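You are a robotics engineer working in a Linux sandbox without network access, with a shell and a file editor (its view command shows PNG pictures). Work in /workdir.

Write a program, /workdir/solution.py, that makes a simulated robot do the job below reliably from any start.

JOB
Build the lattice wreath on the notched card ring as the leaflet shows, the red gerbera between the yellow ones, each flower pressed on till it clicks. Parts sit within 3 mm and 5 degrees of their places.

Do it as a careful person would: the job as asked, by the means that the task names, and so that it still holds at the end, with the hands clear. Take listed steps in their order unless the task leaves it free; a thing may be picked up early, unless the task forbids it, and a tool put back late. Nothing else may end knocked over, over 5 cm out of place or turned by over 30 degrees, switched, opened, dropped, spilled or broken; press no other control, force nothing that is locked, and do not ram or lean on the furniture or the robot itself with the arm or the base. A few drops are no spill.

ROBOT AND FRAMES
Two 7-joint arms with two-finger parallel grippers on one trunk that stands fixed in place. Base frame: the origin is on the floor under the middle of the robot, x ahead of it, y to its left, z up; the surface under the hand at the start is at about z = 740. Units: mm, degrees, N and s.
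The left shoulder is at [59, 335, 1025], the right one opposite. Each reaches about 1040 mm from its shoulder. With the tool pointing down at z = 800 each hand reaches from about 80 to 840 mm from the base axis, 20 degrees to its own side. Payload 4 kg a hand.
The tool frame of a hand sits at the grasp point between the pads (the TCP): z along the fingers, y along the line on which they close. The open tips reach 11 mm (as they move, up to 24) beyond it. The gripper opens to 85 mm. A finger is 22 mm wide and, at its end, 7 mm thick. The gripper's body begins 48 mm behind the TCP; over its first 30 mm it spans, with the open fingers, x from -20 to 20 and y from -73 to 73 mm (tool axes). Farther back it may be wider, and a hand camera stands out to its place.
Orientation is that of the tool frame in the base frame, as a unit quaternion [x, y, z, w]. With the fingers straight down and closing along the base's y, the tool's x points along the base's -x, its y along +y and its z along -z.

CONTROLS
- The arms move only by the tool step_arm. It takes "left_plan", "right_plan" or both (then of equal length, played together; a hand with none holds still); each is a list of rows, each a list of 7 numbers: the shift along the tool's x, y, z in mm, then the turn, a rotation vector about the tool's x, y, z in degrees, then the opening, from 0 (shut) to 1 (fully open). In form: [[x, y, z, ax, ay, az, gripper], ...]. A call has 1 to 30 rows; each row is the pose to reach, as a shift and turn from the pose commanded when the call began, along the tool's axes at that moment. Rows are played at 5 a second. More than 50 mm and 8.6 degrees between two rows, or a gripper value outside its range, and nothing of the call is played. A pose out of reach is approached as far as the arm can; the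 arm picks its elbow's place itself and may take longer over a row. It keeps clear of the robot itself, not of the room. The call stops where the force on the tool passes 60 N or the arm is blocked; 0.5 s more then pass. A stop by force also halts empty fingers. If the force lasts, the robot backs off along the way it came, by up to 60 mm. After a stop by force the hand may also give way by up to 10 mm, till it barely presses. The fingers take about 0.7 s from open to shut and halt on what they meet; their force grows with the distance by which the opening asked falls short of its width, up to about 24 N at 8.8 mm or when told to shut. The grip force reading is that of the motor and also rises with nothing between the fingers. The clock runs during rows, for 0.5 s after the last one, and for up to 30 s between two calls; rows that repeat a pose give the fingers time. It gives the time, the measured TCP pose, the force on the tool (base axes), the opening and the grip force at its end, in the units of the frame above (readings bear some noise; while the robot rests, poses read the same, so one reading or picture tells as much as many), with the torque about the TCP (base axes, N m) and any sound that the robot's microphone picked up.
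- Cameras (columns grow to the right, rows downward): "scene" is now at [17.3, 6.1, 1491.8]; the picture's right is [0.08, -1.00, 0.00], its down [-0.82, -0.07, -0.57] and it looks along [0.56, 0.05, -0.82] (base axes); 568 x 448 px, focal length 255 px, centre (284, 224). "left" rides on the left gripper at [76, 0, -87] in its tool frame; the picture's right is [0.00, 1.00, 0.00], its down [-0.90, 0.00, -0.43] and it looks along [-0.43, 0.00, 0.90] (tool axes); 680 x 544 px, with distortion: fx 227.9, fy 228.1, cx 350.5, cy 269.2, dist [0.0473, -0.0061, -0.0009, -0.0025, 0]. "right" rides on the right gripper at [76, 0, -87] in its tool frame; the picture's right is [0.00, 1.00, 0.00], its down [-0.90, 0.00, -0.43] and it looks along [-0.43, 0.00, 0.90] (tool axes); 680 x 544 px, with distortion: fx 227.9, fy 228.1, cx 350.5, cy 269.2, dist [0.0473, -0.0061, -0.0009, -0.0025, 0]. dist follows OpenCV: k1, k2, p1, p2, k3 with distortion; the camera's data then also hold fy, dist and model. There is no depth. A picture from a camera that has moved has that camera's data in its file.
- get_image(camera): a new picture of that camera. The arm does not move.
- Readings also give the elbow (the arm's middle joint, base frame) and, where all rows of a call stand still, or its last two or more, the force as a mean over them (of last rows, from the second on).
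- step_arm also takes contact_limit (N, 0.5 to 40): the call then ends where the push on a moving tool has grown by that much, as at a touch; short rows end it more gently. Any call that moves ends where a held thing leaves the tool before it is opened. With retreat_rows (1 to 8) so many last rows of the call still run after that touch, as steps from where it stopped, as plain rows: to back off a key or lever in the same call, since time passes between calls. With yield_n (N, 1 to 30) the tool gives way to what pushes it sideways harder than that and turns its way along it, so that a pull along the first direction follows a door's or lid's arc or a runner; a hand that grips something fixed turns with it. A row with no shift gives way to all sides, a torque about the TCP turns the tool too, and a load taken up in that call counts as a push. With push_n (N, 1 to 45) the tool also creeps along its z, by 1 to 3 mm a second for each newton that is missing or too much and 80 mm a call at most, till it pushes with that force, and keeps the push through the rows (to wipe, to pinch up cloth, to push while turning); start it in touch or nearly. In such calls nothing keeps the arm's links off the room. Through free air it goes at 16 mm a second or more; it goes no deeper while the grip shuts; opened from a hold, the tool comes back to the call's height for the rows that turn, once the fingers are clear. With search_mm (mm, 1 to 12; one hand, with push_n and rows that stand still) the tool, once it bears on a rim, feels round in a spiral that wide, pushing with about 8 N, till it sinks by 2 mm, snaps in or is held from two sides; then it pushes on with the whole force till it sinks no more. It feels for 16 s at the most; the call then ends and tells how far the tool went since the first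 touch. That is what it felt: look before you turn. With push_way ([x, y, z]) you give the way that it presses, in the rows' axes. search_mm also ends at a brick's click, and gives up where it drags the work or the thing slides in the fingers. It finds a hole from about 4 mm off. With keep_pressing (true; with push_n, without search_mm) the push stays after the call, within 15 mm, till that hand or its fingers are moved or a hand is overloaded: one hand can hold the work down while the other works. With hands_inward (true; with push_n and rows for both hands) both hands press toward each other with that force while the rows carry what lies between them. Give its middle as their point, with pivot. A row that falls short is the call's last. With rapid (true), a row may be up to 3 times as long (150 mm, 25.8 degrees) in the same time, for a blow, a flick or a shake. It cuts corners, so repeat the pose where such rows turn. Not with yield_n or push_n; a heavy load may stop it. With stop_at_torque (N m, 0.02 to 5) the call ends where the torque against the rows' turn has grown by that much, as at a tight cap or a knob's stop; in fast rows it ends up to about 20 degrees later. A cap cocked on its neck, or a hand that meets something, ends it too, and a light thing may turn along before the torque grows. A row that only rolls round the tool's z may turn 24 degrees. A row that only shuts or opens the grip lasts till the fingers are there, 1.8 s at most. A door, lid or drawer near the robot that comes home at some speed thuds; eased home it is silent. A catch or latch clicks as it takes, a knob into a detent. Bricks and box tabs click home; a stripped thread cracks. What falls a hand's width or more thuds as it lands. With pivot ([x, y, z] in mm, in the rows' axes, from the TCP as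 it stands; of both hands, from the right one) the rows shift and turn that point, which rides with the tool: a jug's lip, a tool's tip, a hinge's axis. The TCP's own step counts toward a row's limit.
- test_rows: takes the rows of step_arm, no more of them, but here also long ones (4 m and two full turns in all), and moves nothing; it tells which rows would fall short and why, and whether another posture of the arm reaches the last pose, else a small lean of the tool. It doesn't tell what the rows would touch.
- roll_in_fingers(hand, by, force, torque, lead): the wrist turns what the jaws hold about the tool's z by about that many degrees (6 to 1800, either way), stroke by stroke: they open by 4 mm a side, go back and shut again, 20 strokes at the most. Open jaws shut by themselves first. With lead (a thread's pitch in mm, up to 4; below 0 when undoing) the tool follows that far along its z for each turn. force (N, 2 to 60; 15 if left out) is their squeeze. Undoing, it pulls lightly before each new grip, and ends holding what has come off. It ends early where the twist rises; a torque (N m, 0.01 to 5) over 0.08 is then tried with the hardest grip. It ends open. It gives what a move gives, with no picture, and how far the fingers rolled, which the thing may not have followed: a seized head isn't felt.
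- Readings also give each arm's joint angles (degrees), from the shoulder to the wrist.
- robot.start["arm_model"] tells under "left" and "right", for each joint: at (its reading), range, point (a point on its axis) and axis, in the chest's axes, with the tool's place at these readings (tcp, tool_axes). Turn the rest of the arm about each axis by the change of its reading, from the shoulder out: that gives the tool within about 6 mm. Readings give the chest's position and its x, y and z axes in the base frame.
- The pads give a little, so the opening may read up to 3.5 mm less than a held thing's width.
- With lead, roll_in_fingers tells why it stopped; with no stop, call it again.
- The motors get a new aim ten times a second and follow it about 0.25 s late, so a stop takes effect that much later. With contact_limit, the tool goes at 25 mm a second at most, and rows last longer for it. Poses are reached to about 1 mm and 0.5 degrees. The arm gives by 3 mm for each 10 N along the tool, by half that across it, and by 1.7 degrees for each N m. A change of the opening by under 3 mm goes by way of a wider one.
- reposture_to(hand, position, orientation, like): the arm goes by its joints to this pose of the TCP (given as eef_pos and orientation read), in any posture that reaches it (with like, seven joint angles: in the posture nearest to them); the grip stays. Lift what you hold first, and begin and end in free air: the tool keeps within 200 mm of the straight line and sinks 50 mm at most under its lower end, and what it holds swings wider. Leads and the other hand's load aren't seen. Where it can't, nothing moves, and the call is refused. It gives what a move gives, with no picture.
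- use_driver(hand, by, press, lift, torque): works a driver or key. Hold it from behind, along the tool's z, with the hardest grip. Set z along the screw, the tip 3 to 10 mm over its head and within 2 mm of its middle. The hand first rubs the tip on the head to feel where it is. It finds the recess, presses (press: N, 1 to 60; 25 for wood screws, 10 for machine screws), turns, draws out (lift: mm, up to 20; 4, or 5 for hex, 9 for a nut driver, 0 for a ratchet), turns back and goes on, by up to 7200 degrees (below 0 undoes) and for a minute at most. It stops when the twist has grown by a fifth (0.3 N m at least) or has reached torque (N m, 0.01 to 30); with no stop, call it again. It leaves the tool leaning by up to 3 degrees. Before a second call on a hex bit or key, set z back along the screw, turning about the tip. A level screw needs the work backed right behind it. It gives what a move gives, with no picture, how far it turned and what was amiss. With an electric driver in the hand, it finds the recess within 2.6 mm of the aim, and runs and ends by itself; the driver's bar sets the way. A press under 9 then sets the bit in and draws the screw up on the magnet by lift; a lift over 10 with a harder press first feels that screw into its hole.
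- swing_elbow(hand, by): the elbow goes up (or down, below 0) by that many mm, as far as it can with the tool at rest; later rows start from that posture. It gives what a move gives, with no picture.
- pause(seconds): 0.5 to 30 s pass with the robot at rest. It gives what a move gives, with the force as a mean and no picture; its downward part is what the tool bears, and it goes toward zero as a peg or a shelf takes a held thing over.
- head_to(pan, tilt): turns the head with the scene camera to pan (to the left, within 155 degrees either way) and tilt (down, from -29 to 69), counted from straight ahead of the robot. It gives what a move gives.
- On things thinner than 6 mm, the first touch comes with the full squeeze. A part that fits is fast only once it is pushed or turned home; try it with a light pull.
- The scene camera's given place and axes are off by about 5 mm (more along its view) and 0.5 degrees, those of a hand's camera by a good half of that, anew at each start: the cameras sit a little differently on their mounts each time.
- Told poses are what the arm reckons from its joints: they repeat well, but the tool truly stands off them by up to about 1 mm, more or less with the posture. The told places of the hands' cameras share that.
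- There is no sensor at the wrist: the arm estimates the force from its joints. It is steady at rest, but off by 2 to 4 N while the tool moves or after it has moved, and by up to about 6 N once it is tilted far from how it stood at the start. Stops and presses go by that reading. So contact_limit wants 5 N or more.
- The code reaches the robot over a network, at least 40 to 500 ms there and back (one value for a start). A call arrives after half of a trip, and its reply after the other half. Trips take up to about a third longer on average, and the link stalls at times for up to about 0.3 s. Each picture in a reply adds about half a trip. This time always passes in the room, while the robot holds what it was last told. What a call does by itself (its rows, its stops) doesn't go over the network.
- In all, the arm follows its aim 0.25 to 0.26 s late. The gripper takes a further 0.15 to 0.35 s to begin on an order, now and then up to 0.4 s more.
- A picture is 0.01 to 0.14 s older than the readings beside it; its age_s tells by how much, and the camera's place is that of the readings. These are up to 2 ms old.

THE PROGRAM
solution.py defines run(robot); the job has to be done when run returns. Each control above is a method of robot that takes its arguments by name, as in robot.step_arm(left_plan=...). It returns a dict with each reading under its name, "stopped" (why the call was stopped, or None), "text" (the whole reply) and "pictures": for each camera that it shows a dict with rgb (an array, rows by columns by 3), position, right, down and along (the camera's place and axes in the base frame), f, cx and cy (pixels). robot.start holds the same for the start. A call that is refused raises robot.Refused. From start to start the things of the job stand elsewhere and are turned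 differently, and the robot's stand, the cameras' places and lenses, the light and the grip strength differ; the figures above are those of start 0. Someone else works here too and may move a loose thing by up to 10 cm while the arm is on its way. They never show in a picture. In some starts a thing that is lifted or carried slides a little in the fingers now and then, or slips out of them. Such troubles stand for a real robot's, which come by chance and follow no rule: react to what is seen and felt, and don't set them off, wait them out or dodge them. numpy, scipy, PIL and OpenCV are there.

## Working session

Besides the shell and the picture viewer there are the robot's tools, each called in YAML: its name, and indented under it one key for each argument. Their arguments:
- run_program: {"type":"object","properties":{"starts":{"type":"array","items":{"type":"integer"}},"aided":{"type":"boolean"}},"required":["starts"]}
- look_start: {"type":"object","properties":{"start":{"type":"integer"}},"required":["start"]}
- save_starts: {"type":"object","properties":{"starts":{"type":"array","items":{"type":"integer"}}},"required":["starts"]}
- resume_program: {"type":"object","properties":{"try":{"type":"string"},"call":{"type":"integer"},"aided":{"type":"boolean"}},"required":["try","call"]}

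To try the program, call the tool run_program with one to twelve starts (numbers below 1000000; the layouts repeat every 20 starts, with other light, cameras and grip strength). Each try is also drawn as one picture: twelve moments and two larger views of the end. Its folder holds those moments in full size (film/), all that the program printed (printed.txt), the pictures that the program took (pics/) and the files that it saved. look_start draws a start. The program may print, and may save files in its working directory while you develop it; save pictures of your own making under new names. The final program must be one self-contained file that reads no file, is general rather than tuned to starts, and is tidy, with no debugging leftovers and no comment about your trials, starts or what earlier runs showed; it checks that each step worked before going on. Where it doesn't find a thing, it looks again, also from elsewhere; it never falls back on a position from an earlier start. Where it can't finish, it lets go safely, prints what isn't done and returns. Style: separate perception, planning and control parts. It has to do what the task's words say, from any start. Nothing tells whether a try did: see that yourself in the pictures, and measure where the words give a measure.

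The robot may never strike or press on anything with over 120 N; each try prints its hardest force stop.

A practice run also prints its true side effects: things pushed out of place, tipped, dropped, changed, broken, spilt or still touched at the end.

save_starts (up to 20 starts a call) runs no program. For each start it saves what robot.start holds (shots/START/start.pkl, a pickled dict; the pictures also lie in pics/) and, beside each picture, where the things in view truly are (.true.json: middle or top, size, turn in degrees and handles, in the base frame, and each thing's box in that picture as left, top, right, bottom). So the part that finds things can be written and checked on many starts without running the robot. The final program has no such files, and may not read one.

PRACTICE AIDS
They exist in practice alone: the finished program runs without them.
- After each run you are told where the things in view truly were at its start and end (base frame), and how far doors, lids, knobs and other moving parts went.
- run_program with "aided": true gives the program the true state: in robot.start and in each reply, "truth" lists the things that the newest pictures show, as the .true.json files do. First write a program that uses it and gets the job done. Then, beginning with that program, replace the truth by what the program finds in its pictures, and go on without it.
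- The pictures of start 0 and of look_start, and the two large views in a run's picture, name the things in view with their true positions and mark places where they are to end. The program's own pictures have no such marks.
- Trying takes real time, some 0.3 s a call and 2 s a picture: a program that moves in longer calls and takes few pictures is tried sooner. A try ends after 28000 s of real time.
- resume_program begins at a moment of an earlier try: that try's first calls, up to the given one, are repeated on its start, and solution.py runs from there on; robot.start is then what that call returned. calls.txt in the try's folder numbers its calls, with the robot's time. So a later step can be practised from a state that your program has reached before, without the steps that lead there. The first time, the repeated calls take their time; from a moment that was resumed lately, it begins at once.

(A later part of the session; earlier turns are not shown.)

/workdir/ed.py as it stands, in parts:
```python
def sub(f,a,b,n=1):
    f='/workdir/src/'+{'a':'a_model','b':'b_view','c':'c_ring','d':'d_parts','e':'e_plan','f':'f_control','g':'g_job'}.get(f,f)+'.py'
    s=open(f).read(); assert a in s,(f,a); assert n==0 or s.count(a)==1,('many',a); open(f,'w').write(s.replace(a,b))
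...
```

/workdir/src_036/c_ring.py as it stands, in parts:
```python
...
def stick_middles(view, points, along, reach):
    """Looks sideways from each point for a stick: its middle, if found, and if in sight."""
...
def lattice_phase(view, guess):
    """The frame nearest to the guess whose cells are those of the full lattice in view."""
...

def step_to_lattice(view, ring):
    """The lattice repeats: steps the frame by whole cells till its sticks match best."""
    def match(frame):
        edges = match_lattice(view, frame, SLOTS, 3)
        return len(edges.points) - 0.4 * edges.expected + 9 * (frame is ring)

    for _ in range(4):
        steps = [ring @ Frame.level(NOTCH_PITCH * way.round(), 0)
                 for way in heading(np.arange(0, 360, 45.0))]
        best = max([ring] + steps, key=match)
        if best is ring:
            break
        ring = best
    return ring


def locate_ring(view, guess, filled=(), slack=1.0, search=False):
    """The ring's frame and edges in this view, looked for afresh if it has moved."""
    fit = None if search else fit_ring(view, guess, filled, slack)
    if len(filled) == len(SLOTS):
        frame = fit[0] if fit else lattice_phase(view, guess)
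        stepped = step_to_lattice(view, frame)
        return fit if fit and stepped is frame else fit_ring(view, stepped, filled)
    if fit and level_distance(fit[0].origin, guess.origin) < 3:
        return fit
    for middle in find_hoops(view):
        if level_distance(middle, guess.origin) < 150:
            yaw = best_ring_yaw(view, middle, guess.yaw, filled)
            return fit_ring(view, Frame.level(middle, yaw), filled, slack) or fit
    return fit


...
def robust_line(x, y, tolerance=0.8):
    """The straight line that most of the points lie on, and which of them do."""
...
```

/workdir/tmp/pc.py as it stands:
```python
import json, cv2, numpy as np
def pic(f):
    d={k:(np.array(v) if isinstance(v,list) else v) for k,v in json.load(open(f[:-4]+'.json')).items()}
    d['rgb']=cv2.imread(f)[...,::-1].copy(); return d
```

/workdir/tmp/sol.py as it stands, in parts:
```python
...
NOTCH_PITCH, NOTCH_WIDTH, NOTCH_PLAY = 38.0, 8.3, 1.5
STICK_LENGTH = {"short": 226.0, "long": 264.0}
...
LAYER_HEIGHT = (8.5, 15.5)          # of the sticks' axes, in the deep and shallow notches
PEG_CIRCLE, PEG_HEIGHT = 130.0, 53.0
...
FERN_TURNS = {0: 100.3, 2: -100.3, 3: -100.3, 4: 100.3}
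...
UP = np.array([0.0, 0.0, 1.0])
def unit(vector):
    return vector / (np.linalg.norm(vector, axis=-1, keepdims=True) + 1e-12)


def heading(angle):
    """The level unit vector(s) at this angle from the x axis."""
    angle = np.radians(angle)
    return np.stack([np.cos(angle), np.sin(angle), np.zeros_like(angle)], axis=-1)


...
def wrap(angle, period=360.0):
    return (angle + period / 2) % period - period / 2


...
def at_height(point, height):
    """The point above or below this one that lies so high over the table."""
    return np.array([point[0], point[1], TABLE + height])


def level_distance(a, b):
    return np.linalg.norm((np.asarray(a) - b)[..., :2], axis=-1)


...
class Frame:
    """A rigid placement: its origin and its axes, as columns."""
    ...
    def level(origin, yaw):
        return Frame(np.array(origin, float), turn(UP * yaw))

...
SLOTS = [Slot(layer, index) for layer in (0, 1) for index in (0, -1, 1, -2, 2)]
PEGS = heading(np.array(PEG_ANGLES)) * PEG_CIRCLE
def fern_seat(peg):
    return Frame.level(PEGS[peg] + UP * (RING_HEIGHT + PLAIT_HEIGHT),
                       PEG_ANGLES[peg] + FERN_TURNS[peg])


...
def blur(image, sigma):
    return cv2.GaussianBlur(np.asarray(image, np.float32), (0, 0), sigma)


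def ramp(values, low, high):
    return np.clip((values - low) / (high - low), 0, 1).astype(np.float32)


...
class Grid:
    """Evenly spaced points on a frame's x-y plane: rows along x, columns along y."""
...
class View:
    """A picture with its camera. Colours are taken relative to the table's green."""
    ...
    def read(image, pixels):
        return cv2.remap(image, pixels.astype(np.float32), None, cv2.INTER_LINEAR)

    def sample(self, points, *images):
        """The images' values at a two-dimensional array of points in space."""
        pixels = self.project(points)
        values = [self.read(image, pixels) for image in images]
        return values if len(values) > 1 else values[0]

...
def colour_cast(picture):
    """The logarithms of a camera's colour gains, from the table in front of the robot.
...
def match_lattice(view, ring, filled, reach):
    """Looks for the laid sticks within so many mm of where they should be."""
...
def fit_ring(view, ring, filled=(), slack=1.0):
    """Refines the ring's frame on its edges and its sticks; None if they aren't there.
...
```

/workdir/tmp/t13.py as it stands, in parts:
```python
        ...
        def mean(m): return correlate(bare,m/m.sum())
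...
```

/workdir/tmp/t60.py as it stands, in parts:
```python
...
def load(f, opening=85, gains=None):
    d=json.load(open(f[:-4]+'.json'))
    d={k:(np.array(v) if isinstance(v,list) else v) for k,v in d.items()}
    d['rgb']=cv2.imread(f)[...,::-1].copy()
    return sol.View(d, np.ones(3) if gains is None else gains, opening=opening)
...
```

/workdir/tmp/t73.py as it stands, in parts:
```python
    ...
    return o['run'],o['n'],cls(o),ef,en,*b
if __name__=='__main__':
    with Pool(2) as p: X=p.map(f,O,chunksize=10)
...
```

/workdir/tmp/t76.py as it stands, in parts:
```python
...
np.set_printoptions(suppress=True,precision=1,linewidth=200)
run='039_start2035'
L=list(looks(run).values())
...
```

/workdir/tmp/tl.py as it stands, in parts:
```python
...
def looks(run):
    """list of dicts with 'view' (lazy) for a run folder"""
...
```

View /workdir/tmp/o.png

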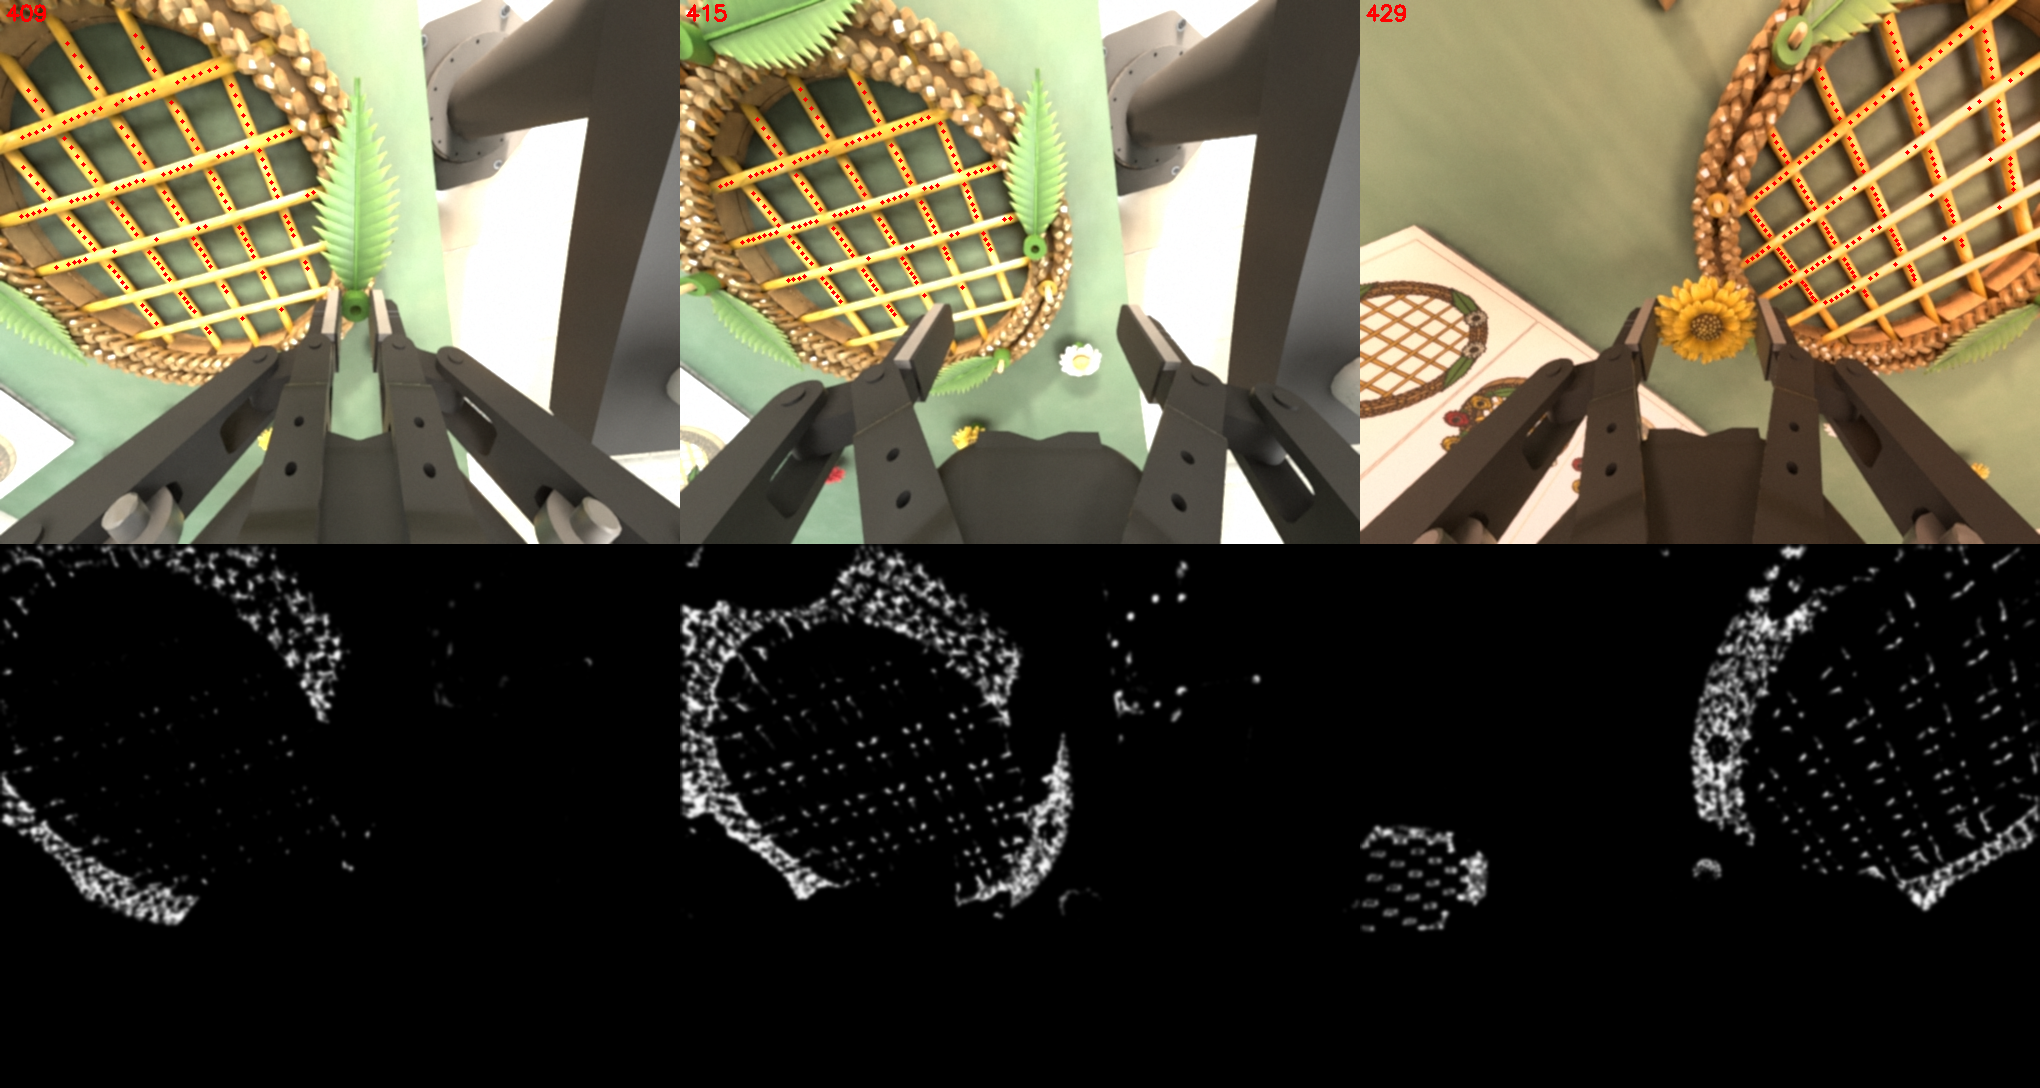

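```bash
cd /workdir/tmp; cat > rdb.py <<'E'
"""database of views of the full lattice, with the true ring"""
import pickle,glob,numpy as np
from multiprocessing import Pool
from tl import looks
def one(d):
    run=d.split('/')[2]
    try: L=list(looks(run).values())
    except Exception: return []
    out=[]
    for l in L:
        T=[t for t in l['truth'] or [] if 'ring' in t['name'] and 'card' in t['name']]
        if T and l['file'] and l['ring'] and ('watch_ring' in l['where'] or 'overviews' in l['where'] or 'inspect' in ''.join(l['where'])):
            P=[t for t in l['truth'] if 'plait' in t['name']]
            d=np.linalg.norm(np.array(T[0]['centre'][:2])-l['told'][:2])
            if 'watch_ring' in l['where'] or d<230 and l['filled']==10:
                out.append(dict(run=run,l=l,ring=T[0],d=d))
    return out
if __name__=='__main__':
    D=[d for d in sorted(glob.glob('../runs/*/log.pkl')) if d.split('/')[2][:3] in('014','025','028','029','030','031','034','035','037','039')]
    with Pool(2) as p: R=sum(p.map(one,D),[])
    pickle.dump(R,open('rdb.pkl','wb')); print(len(D),len(R),sum(r['l']['filled']==10 for r in R))
E
python3 rdb.py; cat > rreg.py <<'E'
import pickle,sys,functools,numpy as np,os
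os.environ['OMP_NUM_THREADS']='1'
from multiprocessing import Pool
from sol import *
from pc import pic
cv2.setNumThreads(1)
np.set_printoptions(suppress=True,precision=2,linewidth=200)
R=pickle.load(open('rdb.pkl','rb'))
@functools.lru_cache(None)
def cast(run,h): return colour_cast(pic(f'../runs/{run}/pics/000_{h}.png'))
def V(r): l=r['l']; return View(pic(l['file']),cast(r['run'],l['hand']),l['mount'],l['he'],l['w'])
def TR(r): return Frame.level(at_height(r['ring']['centre'],0),r['ring']['yaw']+90)
def what(r):
    w=r['l']['where']
    if 'eyelet_sightings' in w: return 'holder' if r['l']['held'] else 'observer'
    return w[-2] if w[-1]=='watch_ring' else w[-1]
CELLS=[(a,b) for a in range(-3,4) for b in range(-3,4)]
def feats(i):
    r=R[i]; v=V(r); ring=TR(r)
    circles=heading(np.arange(0,360,3.0))*np.array([124,130,136.])[:,None,None]+UP*27
    F=[];M=[]
    for a,b in CELLS:
        f=ring@Frame.level([38*a,38*b,0],0)
        F.append(np.array(v.sample(f(circles),blur(v.warm,1.5) if 0 else v.warm,v.rich,v.leafy,v.woven,v.clear),np.float16))
        if max(abs(a),abs(b))<=1: e=match_lattice(v,f,SLOTS,3); M.append(len(e.points)-.4*e.expected)
    return i,np.array(F),np.array(M)
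if __name__=='__main__':
    I=[i for i,r in enumerate(R) if r['l']['filled']==10]
    with Pool(2) as p: X=p.map(feats,I,chunksize=20)
    pickle.dump(X,open('rreg.pkl','wb'))
E
time python3 rreg.py; cat > t77.py <<'E'
from rreg import *
X=pickle.load(open('rreg.pkl','rb'))
W=np.array([what(R[x[0]]) for x in X])
def rep(name,m):
    print(name)
    for w in sorted(set(W)): print('  %-18s n %4d'%(w,(W==w).sum()),np.sort(m[W==w])[:5],'median %.2f'%np.median(m[W==w]))
rep('old',np.array([x[2][4]-np.delete(x[2],4).max() for x in X]))
def marg(fn):
    out=[]
    for x in X:
        warm,rich,leafy,woven,clear=np.moveaxis(x[1].astype(np.float32),1,0)
        s=fn(warm,rich,leafy,woven,clear).mean(axis=(1,2)); out.append(s[24]-np.delete(s,24).max())
    return np.array(out)
if __name__=='__main__':
  for lo,hi,k in ((.1,.2,.6),(.15,.3,.6),(.15,.3,.75)):
    rep((lo,hi,k),marg(lambda warm,rich,leafy,woven,clear:(ramp(warm,lo,hi)-k)*clear*(1-leafy)))
E
python3 t77.py
```

```text
92 5192 3308
old
  holder             n  245 [-10.4  -9.   -9.   -9.   -8.4] median 3.40
  inspect            n  736 [-13.6 -11.  -10.6  -8.6  -8. ] median 9.40
  inspect_plait      n  184 [-9.4 -5.2  0.   2.   5.4] median 54.50
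  lower_plait        n   96 [ 2.4  6.   6.4 13.8 14. ] median 23.00
  observer           n  245 [ 5.4 11.8 12.8 15.6 16.4] median 25.20
  overviews          n  340 [-5.4 -0.2  1.   1.   1.6] median 30.60
  push_onto_peg      n  756 [-13.2   0.4   3.    6.2   6.8] median 22.60
  sight_seated_fern  n  217 [3.  5.8 7.4 8.  8.6] median 23.40
  straighten_fern    n  489 [ 8.6  9.6 10.  10.  10.2] median 24.20
(0.1, 0.2, 0.6)
  holder             n  245 [-0.02 -0.01 -0.   -0.    0.  ] median 0.06
  inspect            n  736 [-0.04 -0.03 -0.03 -0.03 -0.02] median 0.05
  inspect_plait      n  184 [-0.1  -0.09 -0.03  0.    0.01] median 0.36
  lower_plait        n   96 [-0.04 -0.02 -0.01 -0.01  0.03] median 0.19
  observer           n  245 [-0.07 -0.04 -0.01  0.    0.  ] median 0.04
  overviews          n  340 [-0.08  0.01  0.03  0.03  0.04] median 0.17
  push_onto_peg      n  756 [-0.03 -0.03 -0.02 -0.02 -0.02] median 0.04
  sight_seated_fern  n  217 [-0.    0.    0.01  0.02  0.02] median 0.07
  straighten_fern    n  489 [-0.02 -0.   -0.    0.02  0.03] median 0.07
(0.15, 0.3, 0.6)
  holder             n  245 [-0.01 -0.    0.    0.    0.  ] median 0.05
  inspect            n  736 [-0.03 -0.03 -0.02 -0.02 -0.02] median 0.05
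  inspect_plait      n  184 [-0.03 -0.03  0.03  0.05  0.06] median 0.46
  lower_plait        n   96 [-0.2  -0.18 -0.17 -0.17 -0.16] median 0.13
  observer           n  245 [-0.09 -0.02 -0.02 -0.01  0.  ] median 0.07
  overviews          n  340 [-0.11 -0.04  0.02  0.03  0.03] median 0.20
  push_onto_peg      n  756 [-0.03 -0.03 -0.02 -0.02 -0.01] median 0.04
  sight_seated_fern  n  217 [0.01 0.01 0.01 0.02 0.02] median 0.07
  straighten_fern    n  489 [-0.02  0.    0.01  0.02  0.02] median 0.07
(0.15, 0.3, 0.75)
  holder             n  245 [-0.03 -0.02 -0.02 -0.02 -0.02] median 0.03
  inspect            n  736 [-0.05 -0.05 -0.05 -0.04 -0.04] median 0.04
  inspect_plait      n  184 [0.01 0.01 0.03 0.05 0.07] median 0.43
  lower_plait        n   96 [-0.28 -0.26 -0.25 -0.24 -0.24] median 0.07
  observer           n  245 [-0.08 -0.01 -0.01  0.    0.  ] median 0.08
  overviews          n  340 [-0.17 -0.03 -0.02 -0.01 -0.01] median 0.18
  push_onto_peg      n  756 [-0.02 -0.02 -0.01 -0.01 -0.01] median 0.05
  sight_seated_fern  n  217 [-0.03 -0.02 -0.02 -0.02 -0.02] median 0.06
  straighten_fern    n  489 [-0.04 -0.03 -0.03 -0.02 -0.02] median 0.06
real	3m38.428s
user	6m9.167s
sys	0m33.520s
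```

```bash
cd /workdir/tmp; cat > t78.py <<'E'
from rreg import *
def seg(i):
    r=R[i]; v=V(r); ring=TR(r)
    fit=fit_ring(v,ring,SLOTS); f=fit[0] if fit else ring
    out=[]
    for layer in (0,1):
        k,j,y,x=np.meshgrid(np.arange(-5,6),np.arange(-5.5,6),[-9,-1.5,0,1.5,9],np.arange(-10,11,2.5),indexing='ij')
        P=np.stack([j*38+x,k*38+y,0*x+LAYER_HEIGHT[layer]],-1)
        if layer==0: P=P[...,[1,0,2]]
        vals=v.sample(f(P.reshape(132,-1,3)),v.straw,v.clear,v.leafy,v.woven)
        out.append([a.reshape(11,12,5,9).mean(-1) for a in vals])
    return i,bool(fit),np.array(out,np.float32)
if __name__=='__main__':
    I=[i for i,r in enumerate(R) if r['l']['filled']==10]
    with Pool(2) as p: X=p.map(seg,I,chunksize=20)
    pickle.dump(X,open('t78.pkl','wb'))
E
time python3 t78.py; cat > t79.py <<'E'
from rreg import *
X=pickle.load(open('rreg.pkl','rb')); S=pickle.load(open('t78.pkl','rb'))
keep=[k for k,s in enumerate(S) if s[1] and (what(R[s[0]])!='inspect' or R[s[0]]['d']<190)]
X=[X[k] for k in keep]; S=[S[k] for k in keep]
W=np.array([what(R[x[0]]).replace('straighten_fern','sight_seated_fern') for x in X])
A=np.array([s[2] for s in S])   # view, layer, chan, k, j, y
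straw,clear,leafy,woven=np.moveaxis(A,2,0)
con=straw[...,1:4].mean(-1)-np.maximum(straw[...,0],straw[...,4]); ok=clear.min(-1)>.99
k,j=np.meshgrid(np.arange(-5,6),np.arange(-5.5,6),indexing='ij')
def masks(a,b): return np.array([np.hypot(k-a,j-b)<2.9,np.hypot(k-b,j-a)<2.9])
M=np.array([masks(a,b) for a,b in CELLS])
def rep(name,s,full=False):
    m=s[:,24]-np.delete(s,24,1).max(1)
    if full:
        for w in sorted(set(W)): print('  %-18s n %4d'%(w,(W==w).sum()),np.sort(m[W==w])[:5],'median %.2f'%np.median(m[W==w]))
    else: print(name,' '.join('%s %.1f/%.1f'%(w[:9],m[W==w].min(),np.median(m[W==w])) for w in sorted(set(W))))
    return m
def segs(lo,hi,c): return np.einsum('vlkj,clkj->vc',(ramp(con,lo,hi)-c)*ok*(1-leafy.max(-1)),M)
wov=np.array([x[1][:,3].astype(np.float32).mean(axis=(1,2)) for x in X])
if __name__=='__main__':
    print('true',np.percentile(con[ok&M[24]],[1,5,10,25,50]),'false',np.percentile(con[ok&~M[24]&(np.hypot(k,j)<4)],[50,75,90,95,99]))
    for p in ((.05,.2,.5),(.1,.3,.5),(.1,.3,.3),(.15,.35,.4),(.1,.2,.3)): rep(p,segs(*p))
    rep('woven',wov*100)
    for w in (20,40): rep(w,segs(.1,.3,.4)+w*wov)
E
python3 t79.py
```

```text
true [0.1  0.88 1.02 1.16 1.29] false [-0.03  0.08  0.21  0.29  0.47]
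(0.05, 0.2, 0.5) holder -2.5/1.0 inspect -2.0/2.0 inspect_p 2.4/8.0 lower_pla 2.1/4.0 observer -0.2/2.4 overviews -0.6/4.9 push_onto -1.1/2.6 sight_sea -1.0/2.6
(0.1, 0.3, 0.5) holder -2.5/1.0 inspect -2.1/2.5 inspect_p 2.5/9.6 lower_pla 2.3/4.0 observer 1.4/3.3 overviews -0.2/5.6 push_onto -0.1/3.1 sight_sea -0.2/3.3
(0.1, 0.3, 0.3) holder -1.9/1.4 inspect -1.7/1.9 inspect_p 1.2/9.6 lower_pla 1.1/3.1 observer -0.8/1.4 overviews -0.4/6.4 push_onto -1.1/3.2 sight_sea -1.6/2.9
(0.15, 0.35, 0.4) holder -2.0/1.3 inspect -1.7/2.7 inspect_p 2.7/10.3 lower_pla 2.6/4.2 observer 0.6/2.8 overviews -0.0/6.6 push_onto 0.1/3.5 sight_sea -0.6/3.6
(0.1, 0.2, 0.3) holder -2.2/1.2 inspect -2.5/1.4 inspect_p 0.3/8.5 lower_pla 0.2/2.9 observer -2.0/0.8 overviews -1.3/5.7 push_onto -2.1/2.9 sight_sea -2.2/2.5
woven holder -4.2/0.8 inspect 1.1/11.9 inspect_p -63.9/52.8 lower_pla -9.5/0.7 observer -16.2/-6.1 overviews -53.9/28.7 push_onto -0.8/4.1 sight_sea 2.4/8.9
20 holder -0.7/2.4 inspect -0.4/5.1 inspect_p -3.0/20.1 lower_pla 2.6/4.3 observer -1.8/0.9 overviews -3.9/12.8 push_onto 0.2/4.5 sight_sea 0.4/5.6
40 holder 0.2/3.3 inspect 0.3/7.7 inspect_p -15.7/30.7 lower_pla 2.9/4.6 observer -4.9/-0.2 overviews -13.9/18.6 push_onto 0.6/5.9 sight_sea 1.6/7.7
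real	3m30.195s
user	5m54.054s
sys	0m45.474s
```

```bash
cd /workdir/tmp; cat > t80.py <<'E'
from t79 import *
for p in ((.2,.4,.5),(.25,.5,.4),(.25,.5,.5),(.25,.6,.3),(.3,.7,.4),(.3,.7,.3),(.3,.7,.2)): rep(p,segs(*p))
def segs2(lo,hi,c,w): 
    return np.einsum('vlkj,clkj->vc',(ramp(con,lo,hi)-c-w*ramp(woven.mean(-1),0.1,0.4))*ok*(1-leafy.max(-1)),M)
for p in ((.25,.5,.3,.5),(.25,.6,.2,.5),(.25,.6,.3,1)): rep(p,segs2(*p))
for w in (20,40): rep(w,segs(.25,.6,.35)+w*wov)
s=segs(.25,.6,.35); m=rep('',s,True)
ims=[]
for i in [i for i in np.argsort(m) if W[i] not in('holder',)][:12]:
    r=R[X[i][0]]; o=np.argsort(-s[i]); print(r['run'],r['l']['n'],W[i],'%.1f'%m[i],CELLS[o[0]],CELLS[o[1]],int(r['d']))
    ims.append(cv2.resize(pic(r['l']['file'])['rgb'],(453,363)))
cv2.imwrite('o.png',np.vstack([np.hstack(ims[i:i+4]) for i in (0,4,8)])[...,::-1])
print([ (R[X[i][0]]['l']['n'],round(float(m[i]),1)) for i in range(len(X)) if R[X[i][0]]['run']=='039_start2035'])
E
python3 t80.py
```

```text
(0.2, 0.4, 0.5) holder -2.3/0.9 inspect -2.6/3.2 inspect_p 2.6/10.8 lower_pla 2.0/4.0 observer 2.3/4.0 overviews 0.1/6.4 push_onto 0.9/3.6 sight_sea 0.5/3.9
(0.25, 0.5, 0.4) holder -2.0/0.9 inspect -2.3/3.2 inspect_p 3.1/11.0 lower_pla 2.3/4.2 observer 2.3/3.7 overviews 0.5/7.2 push_onto 1.0/3.9 sight_sea 0.3/4.3
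(0.25, 0.5, 0.5) holder -2.2/0.8 inspect -2.9/3.4 inspect_p 2.3/11.0 lower_pla 1.7/4.0 observer 3.4/4.0 overviews 0.5/6.5 push_onto 1.3/3.8 sight_sea 0.5/4.3
(0.25, 0.6, 0.3) holder -1.8/0.9 inspect -1.7/3.0 inspect_p 2.7/11.0 lower_pla 2.0/3.4 observer 1.8/3.0 overviews 0.6/7.6 push_onto 0.6/4.1 sight_sea -0.1/4.1
(0.3, 0.7, 0.4) holder -1.8/0.7 inspect -2.4/3.4 inspect_p 2.6/11.0 lower_pla 1.5/4.2 observer 3.5/4.3 overviews 0.8/7.2 push_onto 1.5/4.1 sight_sea 0.7/4.5
(0.3, 0.7, 0.3) holder -1.6/0.8 inspect -1.8/3.1 inspect_p 2.9/11.0 lower_pla 2.0/3.4 observer 2.4/3.3 overviews 0.8/7.5 push_onto 1.1/4.1 sight_sea 0.1/4.3
(0.3, 0.7, 0.2) holder -1.4/1.0 inspect -1.2/2.4 inspect_p 1.8/11.0 lower_pla 1.0/2.6 observer 1.3/2.4 overviews 0.8/7.5 push_onto 0.2/4.2 sight_sea -0.6/4.2
(0.25, 0.5, 0.3, 0.5) holder -3.4/0.4 inspect -3.1/4.7 inspect_p 1.9/15.9 lower_pla 1.4/3.7 observer 3.0/4.6 overviews 1.5/9.4 push_onto 2.1/5.1 sight_sea 1.2/5.9
(0.25, 0.6, 0.2, 0.5) holder -3.1/0.3 inspect -2.5/4.7 inspect_p 1.2/16.0 lower_pla 1.3/2.8 observer 2.4/4.0 overviews 1.2/9.9 push_onto 2.0/5.3 sight_sea 0.8/6.1
(0.25, 0.6, 0.3, 1) holder -4.9/-0.4 inspect -4.5/5.3 inspect_p -3.8/20.9 lower_pla -4.1/4.0 observer 4.2/5.5 overviews 2.0/11.3 push_onto 3.0/6.2 sight_sea 1.5/6.8
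20 holder -0.5/2.1 inspect -0.9/6.0 inspect_p -5.8/21.5 lower_pla 2.6/4.1 observer 0.2/2.3 overviews -3.3/14.1 push_onto 1.6/5.3 sight_sea 1.4/6.8
40 holder 0.7/3.0 inspect 0.2/8.8 inspect_p -18.6/32.1 lower_pla 2.1/4.5 observer -3.1/1.0 overviews -13.3/20.1 push_onto 2.0/6.6 sight_sea 2.4/8.9
  holder             n  245 [-1.85 -1.76 -1.35 -1.31 -1.11] median 0.82
  inspect            n  373 [-2.01 -0.03  0.89  1.    1.  ] median 3.16
  inspect_plait      n  180 [3.21 3.39 3.46 3.46 3.48] median 11.00
  lower_plait        n   94 [2.36 2.5  2.73 2.97 3.15] median 3.80
  observer           n  245 [2.38 2.43 2.56 2.57 2.57] median 3.52
  overviews          n  326 [0.61 0.75 1.66 1.82 1.87] median 7.50
  push_onto_peg      n  756 [0.98 1.05 1.25 1.4  1.47] median 3.97
  sight_seated_fern  n  705 [0.23 0.41 0.45 0.78 0.84] median 4.31
025_start1018 364 inspect -2.0 (-1, 0) (-1, -1) 188
029_start122 359 inspect -0.0 (-1, 1) (0, 0) 186
034_start1048 493 sight_seated_fern 0.2 (0, 0) (0, -1) 116
034_start1045 416 sight_seated_fern 0.4 (0, 0) (0, -1) 114
035_start86 463 sight_seated_fern 0.5 (0, 0) (0, -1) 115
025_start1018 459 overviews 0.6 (0, 0) (1, 0) 215
025_start1018 468 overviews 0.7 (0, 0) (1, 0) 218
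039_start2035 503 sight_seated_fern 0.8 (0, 0) (0, 1) 115
025_start68 453 sight_seated_fern 0.8 (0, 0) (0, -1) 114
025_start1017 420 inspect 0.9 (0, 0) (1, 0) 161
039_start1011 418 sight_seated_fern 0.9 (0, 0) (0, -1) 115
034_start1046 424 sight_seated_fern 0.9 (0, 0) (0, -1) 114
[(328, 4.8), (330, 4.3), (331, 3.2), (333, 4.1), (334, 3.0), (336, 4.1), (337, 2.4), (343, 10.2), (345, 10.1), (356, 4.3), (362, 5.1), (374, 4.0), (380, 5.2), (391, 3.8), (397, 3.7), (409, 2.7), (415, 5.8), (429, 4.7), (444, 2.3), (459, 3.8), (475, 3.4), (491, 1.6), (497, 2.3), (500, 1.8), (503, 0.8), (505, 2.3), (507, 6.1), (509, 1.9), (511, 6.1), (513, 1.9), (515, 6.1), (517, 2.2), (519, 6.1), (521, 2.2), (523, 6.0), (525, 2.1), (527, 6.3), (529, 2.2), (531, 6.7), (533, 2.3), (535, 6.1), (537, 2.1), (539, 6.1), (541, 2.3), (543, 6.2), (545, 2.3), (547, 6.2), (549, 2.2), (551, 6.1)]
```

View /workdir/tmp/o.png

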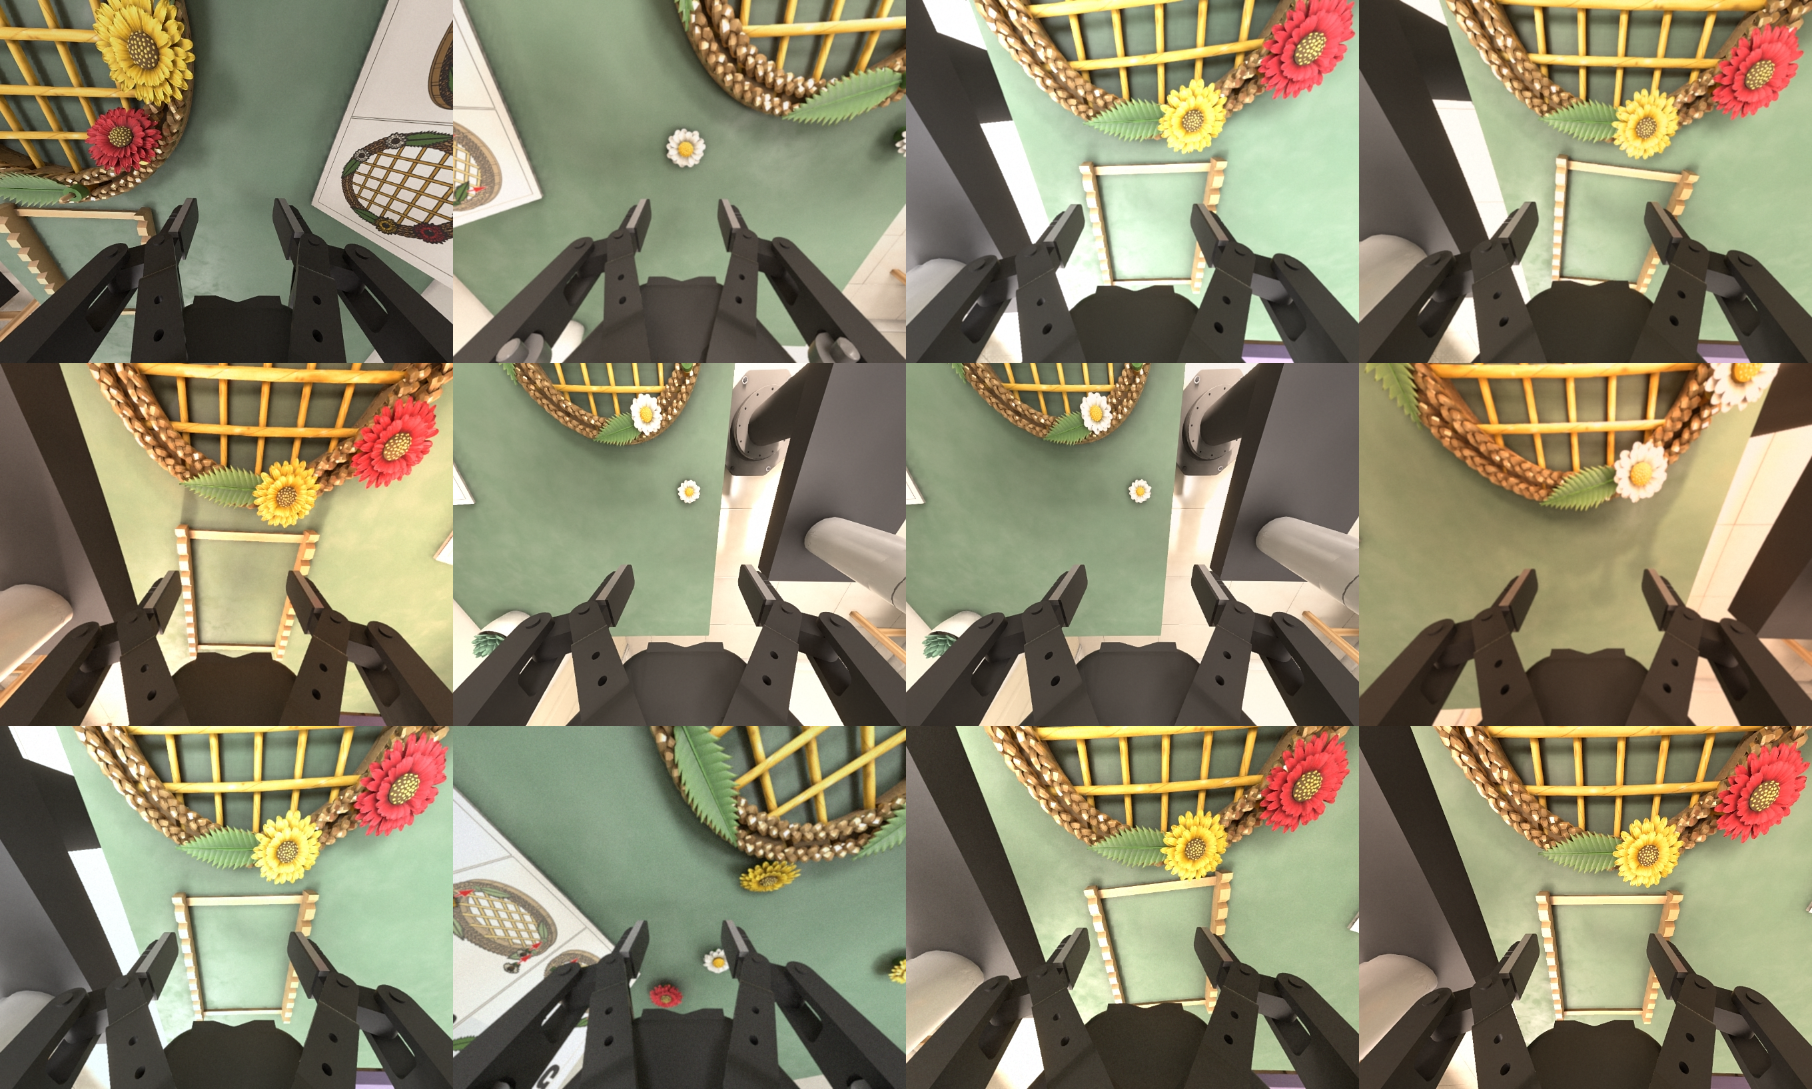

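```bash
cd /workdir; python3 - <<'E'
import sys; sys.path.insert(0,'/workdir')
from ed import *
s=open('/workdir/src/c_ring.py').read()
a=s.index('def step_to_lattice'); b=s.index('def locate_ring')
sub('c',s[a:b],'''def step_to_lattice(view, ring, head_start):
    """The lattice repeats: steps the frame by whole cells to where most of the cells' sides
    show as sticks. The frame itself has a head start of so many sides."""
    patch = np.array([[x, y, 0] for y in (-9, 0, 9) for x in np.linspace(-10, 10, 9)])
    sides = np.array([slot.frame(patch + [x, 0, 0]) for slot in SLOTS
                      for x in np.arange(-2.5, 3) * NOTCH_PITCH if abs(x) < slot.free_span])

    def match(frame):
        samples = view.sample(frame(sides), view.straw, view.woven, view.leafy, view.clear)
        straw, woven, leafy, clear = np.reshape(samples, (4, len(sides), 3, -1)).mean(axis=3)
        votes = (ramp(straw[:, 1] - straw[:, ::2].max(axis=1), 0.25, 0.5) - 0.3
                 - 0.5 * ramp(woven.mean(axis=1), 0.1, 0.4))
        in_sight = (clear.min(axis=1) > 0.99) * (1 - leafy.max(axis=1))
        return votes @ in_sight + head_start * (frame is ring)

    steps = [ring @ Frame.level([i * NOTCH_PITCH, j * NOTCH_PITCH, 0], 0)
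             for i, j in product(range(-3, 4), repeat=2)]
    return max([ring] + steps, key=match)


''')
sub('c','''    if len(filled) == len(SLOTS):
        frame = fit[0] if fit else lattice_phase(view, guess)
        stepped = step_to_lattice(view, frame)
        return fit if fit and stepped is frame else fit_ring(view, stepped, filled)
    if fit and level_distance(fit[0].origin, guess.origin) < 3:
        return fit
''','''    unmoved = fit and level_distance(fit[0].origin, guess.origin) < 3
    if len(filled) == len(SLOTS):
        frame = fit[0] if fit else lattice_phase(view, guess)
        stepped = step_to_lattice(view, frame, 3.2 if unmoved else 0.5)
        return fit if fit and stepped is frame else fit_ring(view, stepped, filled)
    if unmoved:
        return fit
''')
E
./build.sh dev; cd tmp; cat > t81.py <<'E'
from rreg import *
def seated(i):
    r=R[i]; v=V(r); n=r['l']['filled']; slot=SLOTS[n]
    fit=locate_ring(v,Frame(*r['l']['ring']),SLOTS[:n])
    if not fit: return i,0,0,99,0,0
    ring=Frame.level(at_height(fit[0](UP*15),0),fit[0].yaw); frame=ring@slot.frame
    along=np.arange(10-slot.free_span,slot.free_span-10,3)
    points=frame.origin+np.outer(along,frame.axes[:,0])
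    middles,found,seen=stick_middles(v,points,frame.axes[:,0],4)
    across=unit(np.cross(frame.axes[:,0],frame.origin-v.camera.origin))
    if found.sum()<5: return i,found.sum(),seen.sum(),99,0,0
    line,_=robust_line(along[found],(middles-points)[found]@across); half=STICK_LENGTH[slot.kind]/2
    T=min([t for t in r['l']['truth'] if 'stick' in t['name']],key=lambda t:np.linalg.norm(t['centre']-frame.origin)+abs(wrap(t['yaw']-frame.yaw,180)))
    return i,found.sum(),seen.sum(),np.abs(np.polyval(line,[-half,half])).max(),T['centre'][2]-frame.origin[2],len(fit[1].points)/fit[1].expected
def peg(i):
    r=R[i]; v=V(r)
    fit=locate_ring(v,Frame(*r['l']['ring']),SLOTS)
    if not fit: return i,-9,-9,-9,0
    ring=Frame.level(at_height(fit[0](UP*15),0),fit[0].yaw)
    p=min(FERN_TURNS,key=lambda p:level_distance(ring(fern_seat(p)([45,0,0])),v.camera.origin))
    g=Grid(Frame.level(ring(PEGS[p]+UP*(PEG_HEIGHT-3)),0),1,1,2)
    return (i,*[a.mean() for a in v.sample(g.points,v.straw,v.warm,v.leafy)],len(fit[1].points)/fit[1].expected)
if __name__=='__main__':
    with Pool(2) as p:
        A=np.array(p.map(seated,[i for i,r in enumerate(R) if what(r)=='lay_stick'],chunksize=10))
        B=np.array(p.map(peg,[i for i,r in enumerate(R) if what(r)=='straighten_fern' and 'add_fern' in r['l']['where']],chunksize=10))
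    print(len(A),'share pct',np.percentile(A[:,1]/np.maximum(A[:,2],1),[1,5,50]),'dev pct',np.percentile(A[:,3],[50,90,99]),'fit share',np.sort(A[:,5])[:5])
    for a in A:
        if a[1]<.48*a[2] or a[3]>1.5 or a[4]>1: print(R[int(a[0])]['run'],R[int(a[0])]['l']['n'],a[1:])
    print(len(B),'straw',np.sort(B[:,1])[:8],np.median(B[:,1]),'warm',np.sort(B[:,2])[:8],'fit share',np.sort(B[:,4])[:8],np.median(B[:,4]))
E
time python3 t81.py
```

```text
915 share pct [0.59 0.71 0.82] dev pct [0.74 1.2  1.67] fit share [0.49 0.51 0.57 0.57 0.6 ]
014_start22 72 [62.   62.    1.79 -0.5   0.95]
014_start29 120 [52.   52.    1.5  -0.5   0.95]
025_start1012 55 [67.   67.    1.59 -0.5   1.  ]
025_start1013 57 [65.   65.    1.61 -0.5   1.  ]
025_start1013 199 [40.   52.    2.46  2.5   0.8 ]
025_start68 57 [64.   64.    1.55 -0.5   1.  ]
028_start105 55 [65.   65.    1.57 -0.5   1.  ]
028_start113 56 [67.   67.    1.68 -0.5   0.96]
028_start115 72 [62.   62.    1.74 -0.5   0.99]
029_start118 87 [61.   61.    1.89 -0.5   0.93]
029_start118 119 [52.   52.    1.52 -0.5   0.86]
029_start119 88 [63.   63.    1.71 -0.5   0.91]
030_start131 188 [37.   59.    1.58 -0.5   0.79]
030_start133 73 [62.   62.    1.54 -0.5   0.94]
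030_start135 149 [51.   64.    1.71 -0.5   0.91]
031_start152 218 [39.   52.    4.34  3.5   0.72]
034_start1052 71 [62.   62.    1.73 -0.5   1.  ]
039_start2035 157 [27.   64.    0.82 -0.5   0.68]
039_start2035 243 [23.   62.    1.39 -0.5   0.57]
039_start2035 262 [42.   63.    5.07  3.5   0.66]
039_start2035 280 [27.   63.    0.86 -0.5   0.57]
039_start2035 315 [24.   52.    1.19 -0.5   0.51]
249 straw [0.5  0.53 0.54 0.57 0.58 0.58 0.58 0.59] 0.7817592620849609 warm [0.07 0.08 0.08 0.08 0.09 0.1  0.1  0.1 ] fit share [0.5  0.52 0.61 0.62 0.63 0.63 0.64 0.65] 0.7228571428571429
real	1m0.413s
user	1m47.805s
sys	0m4.081s
```

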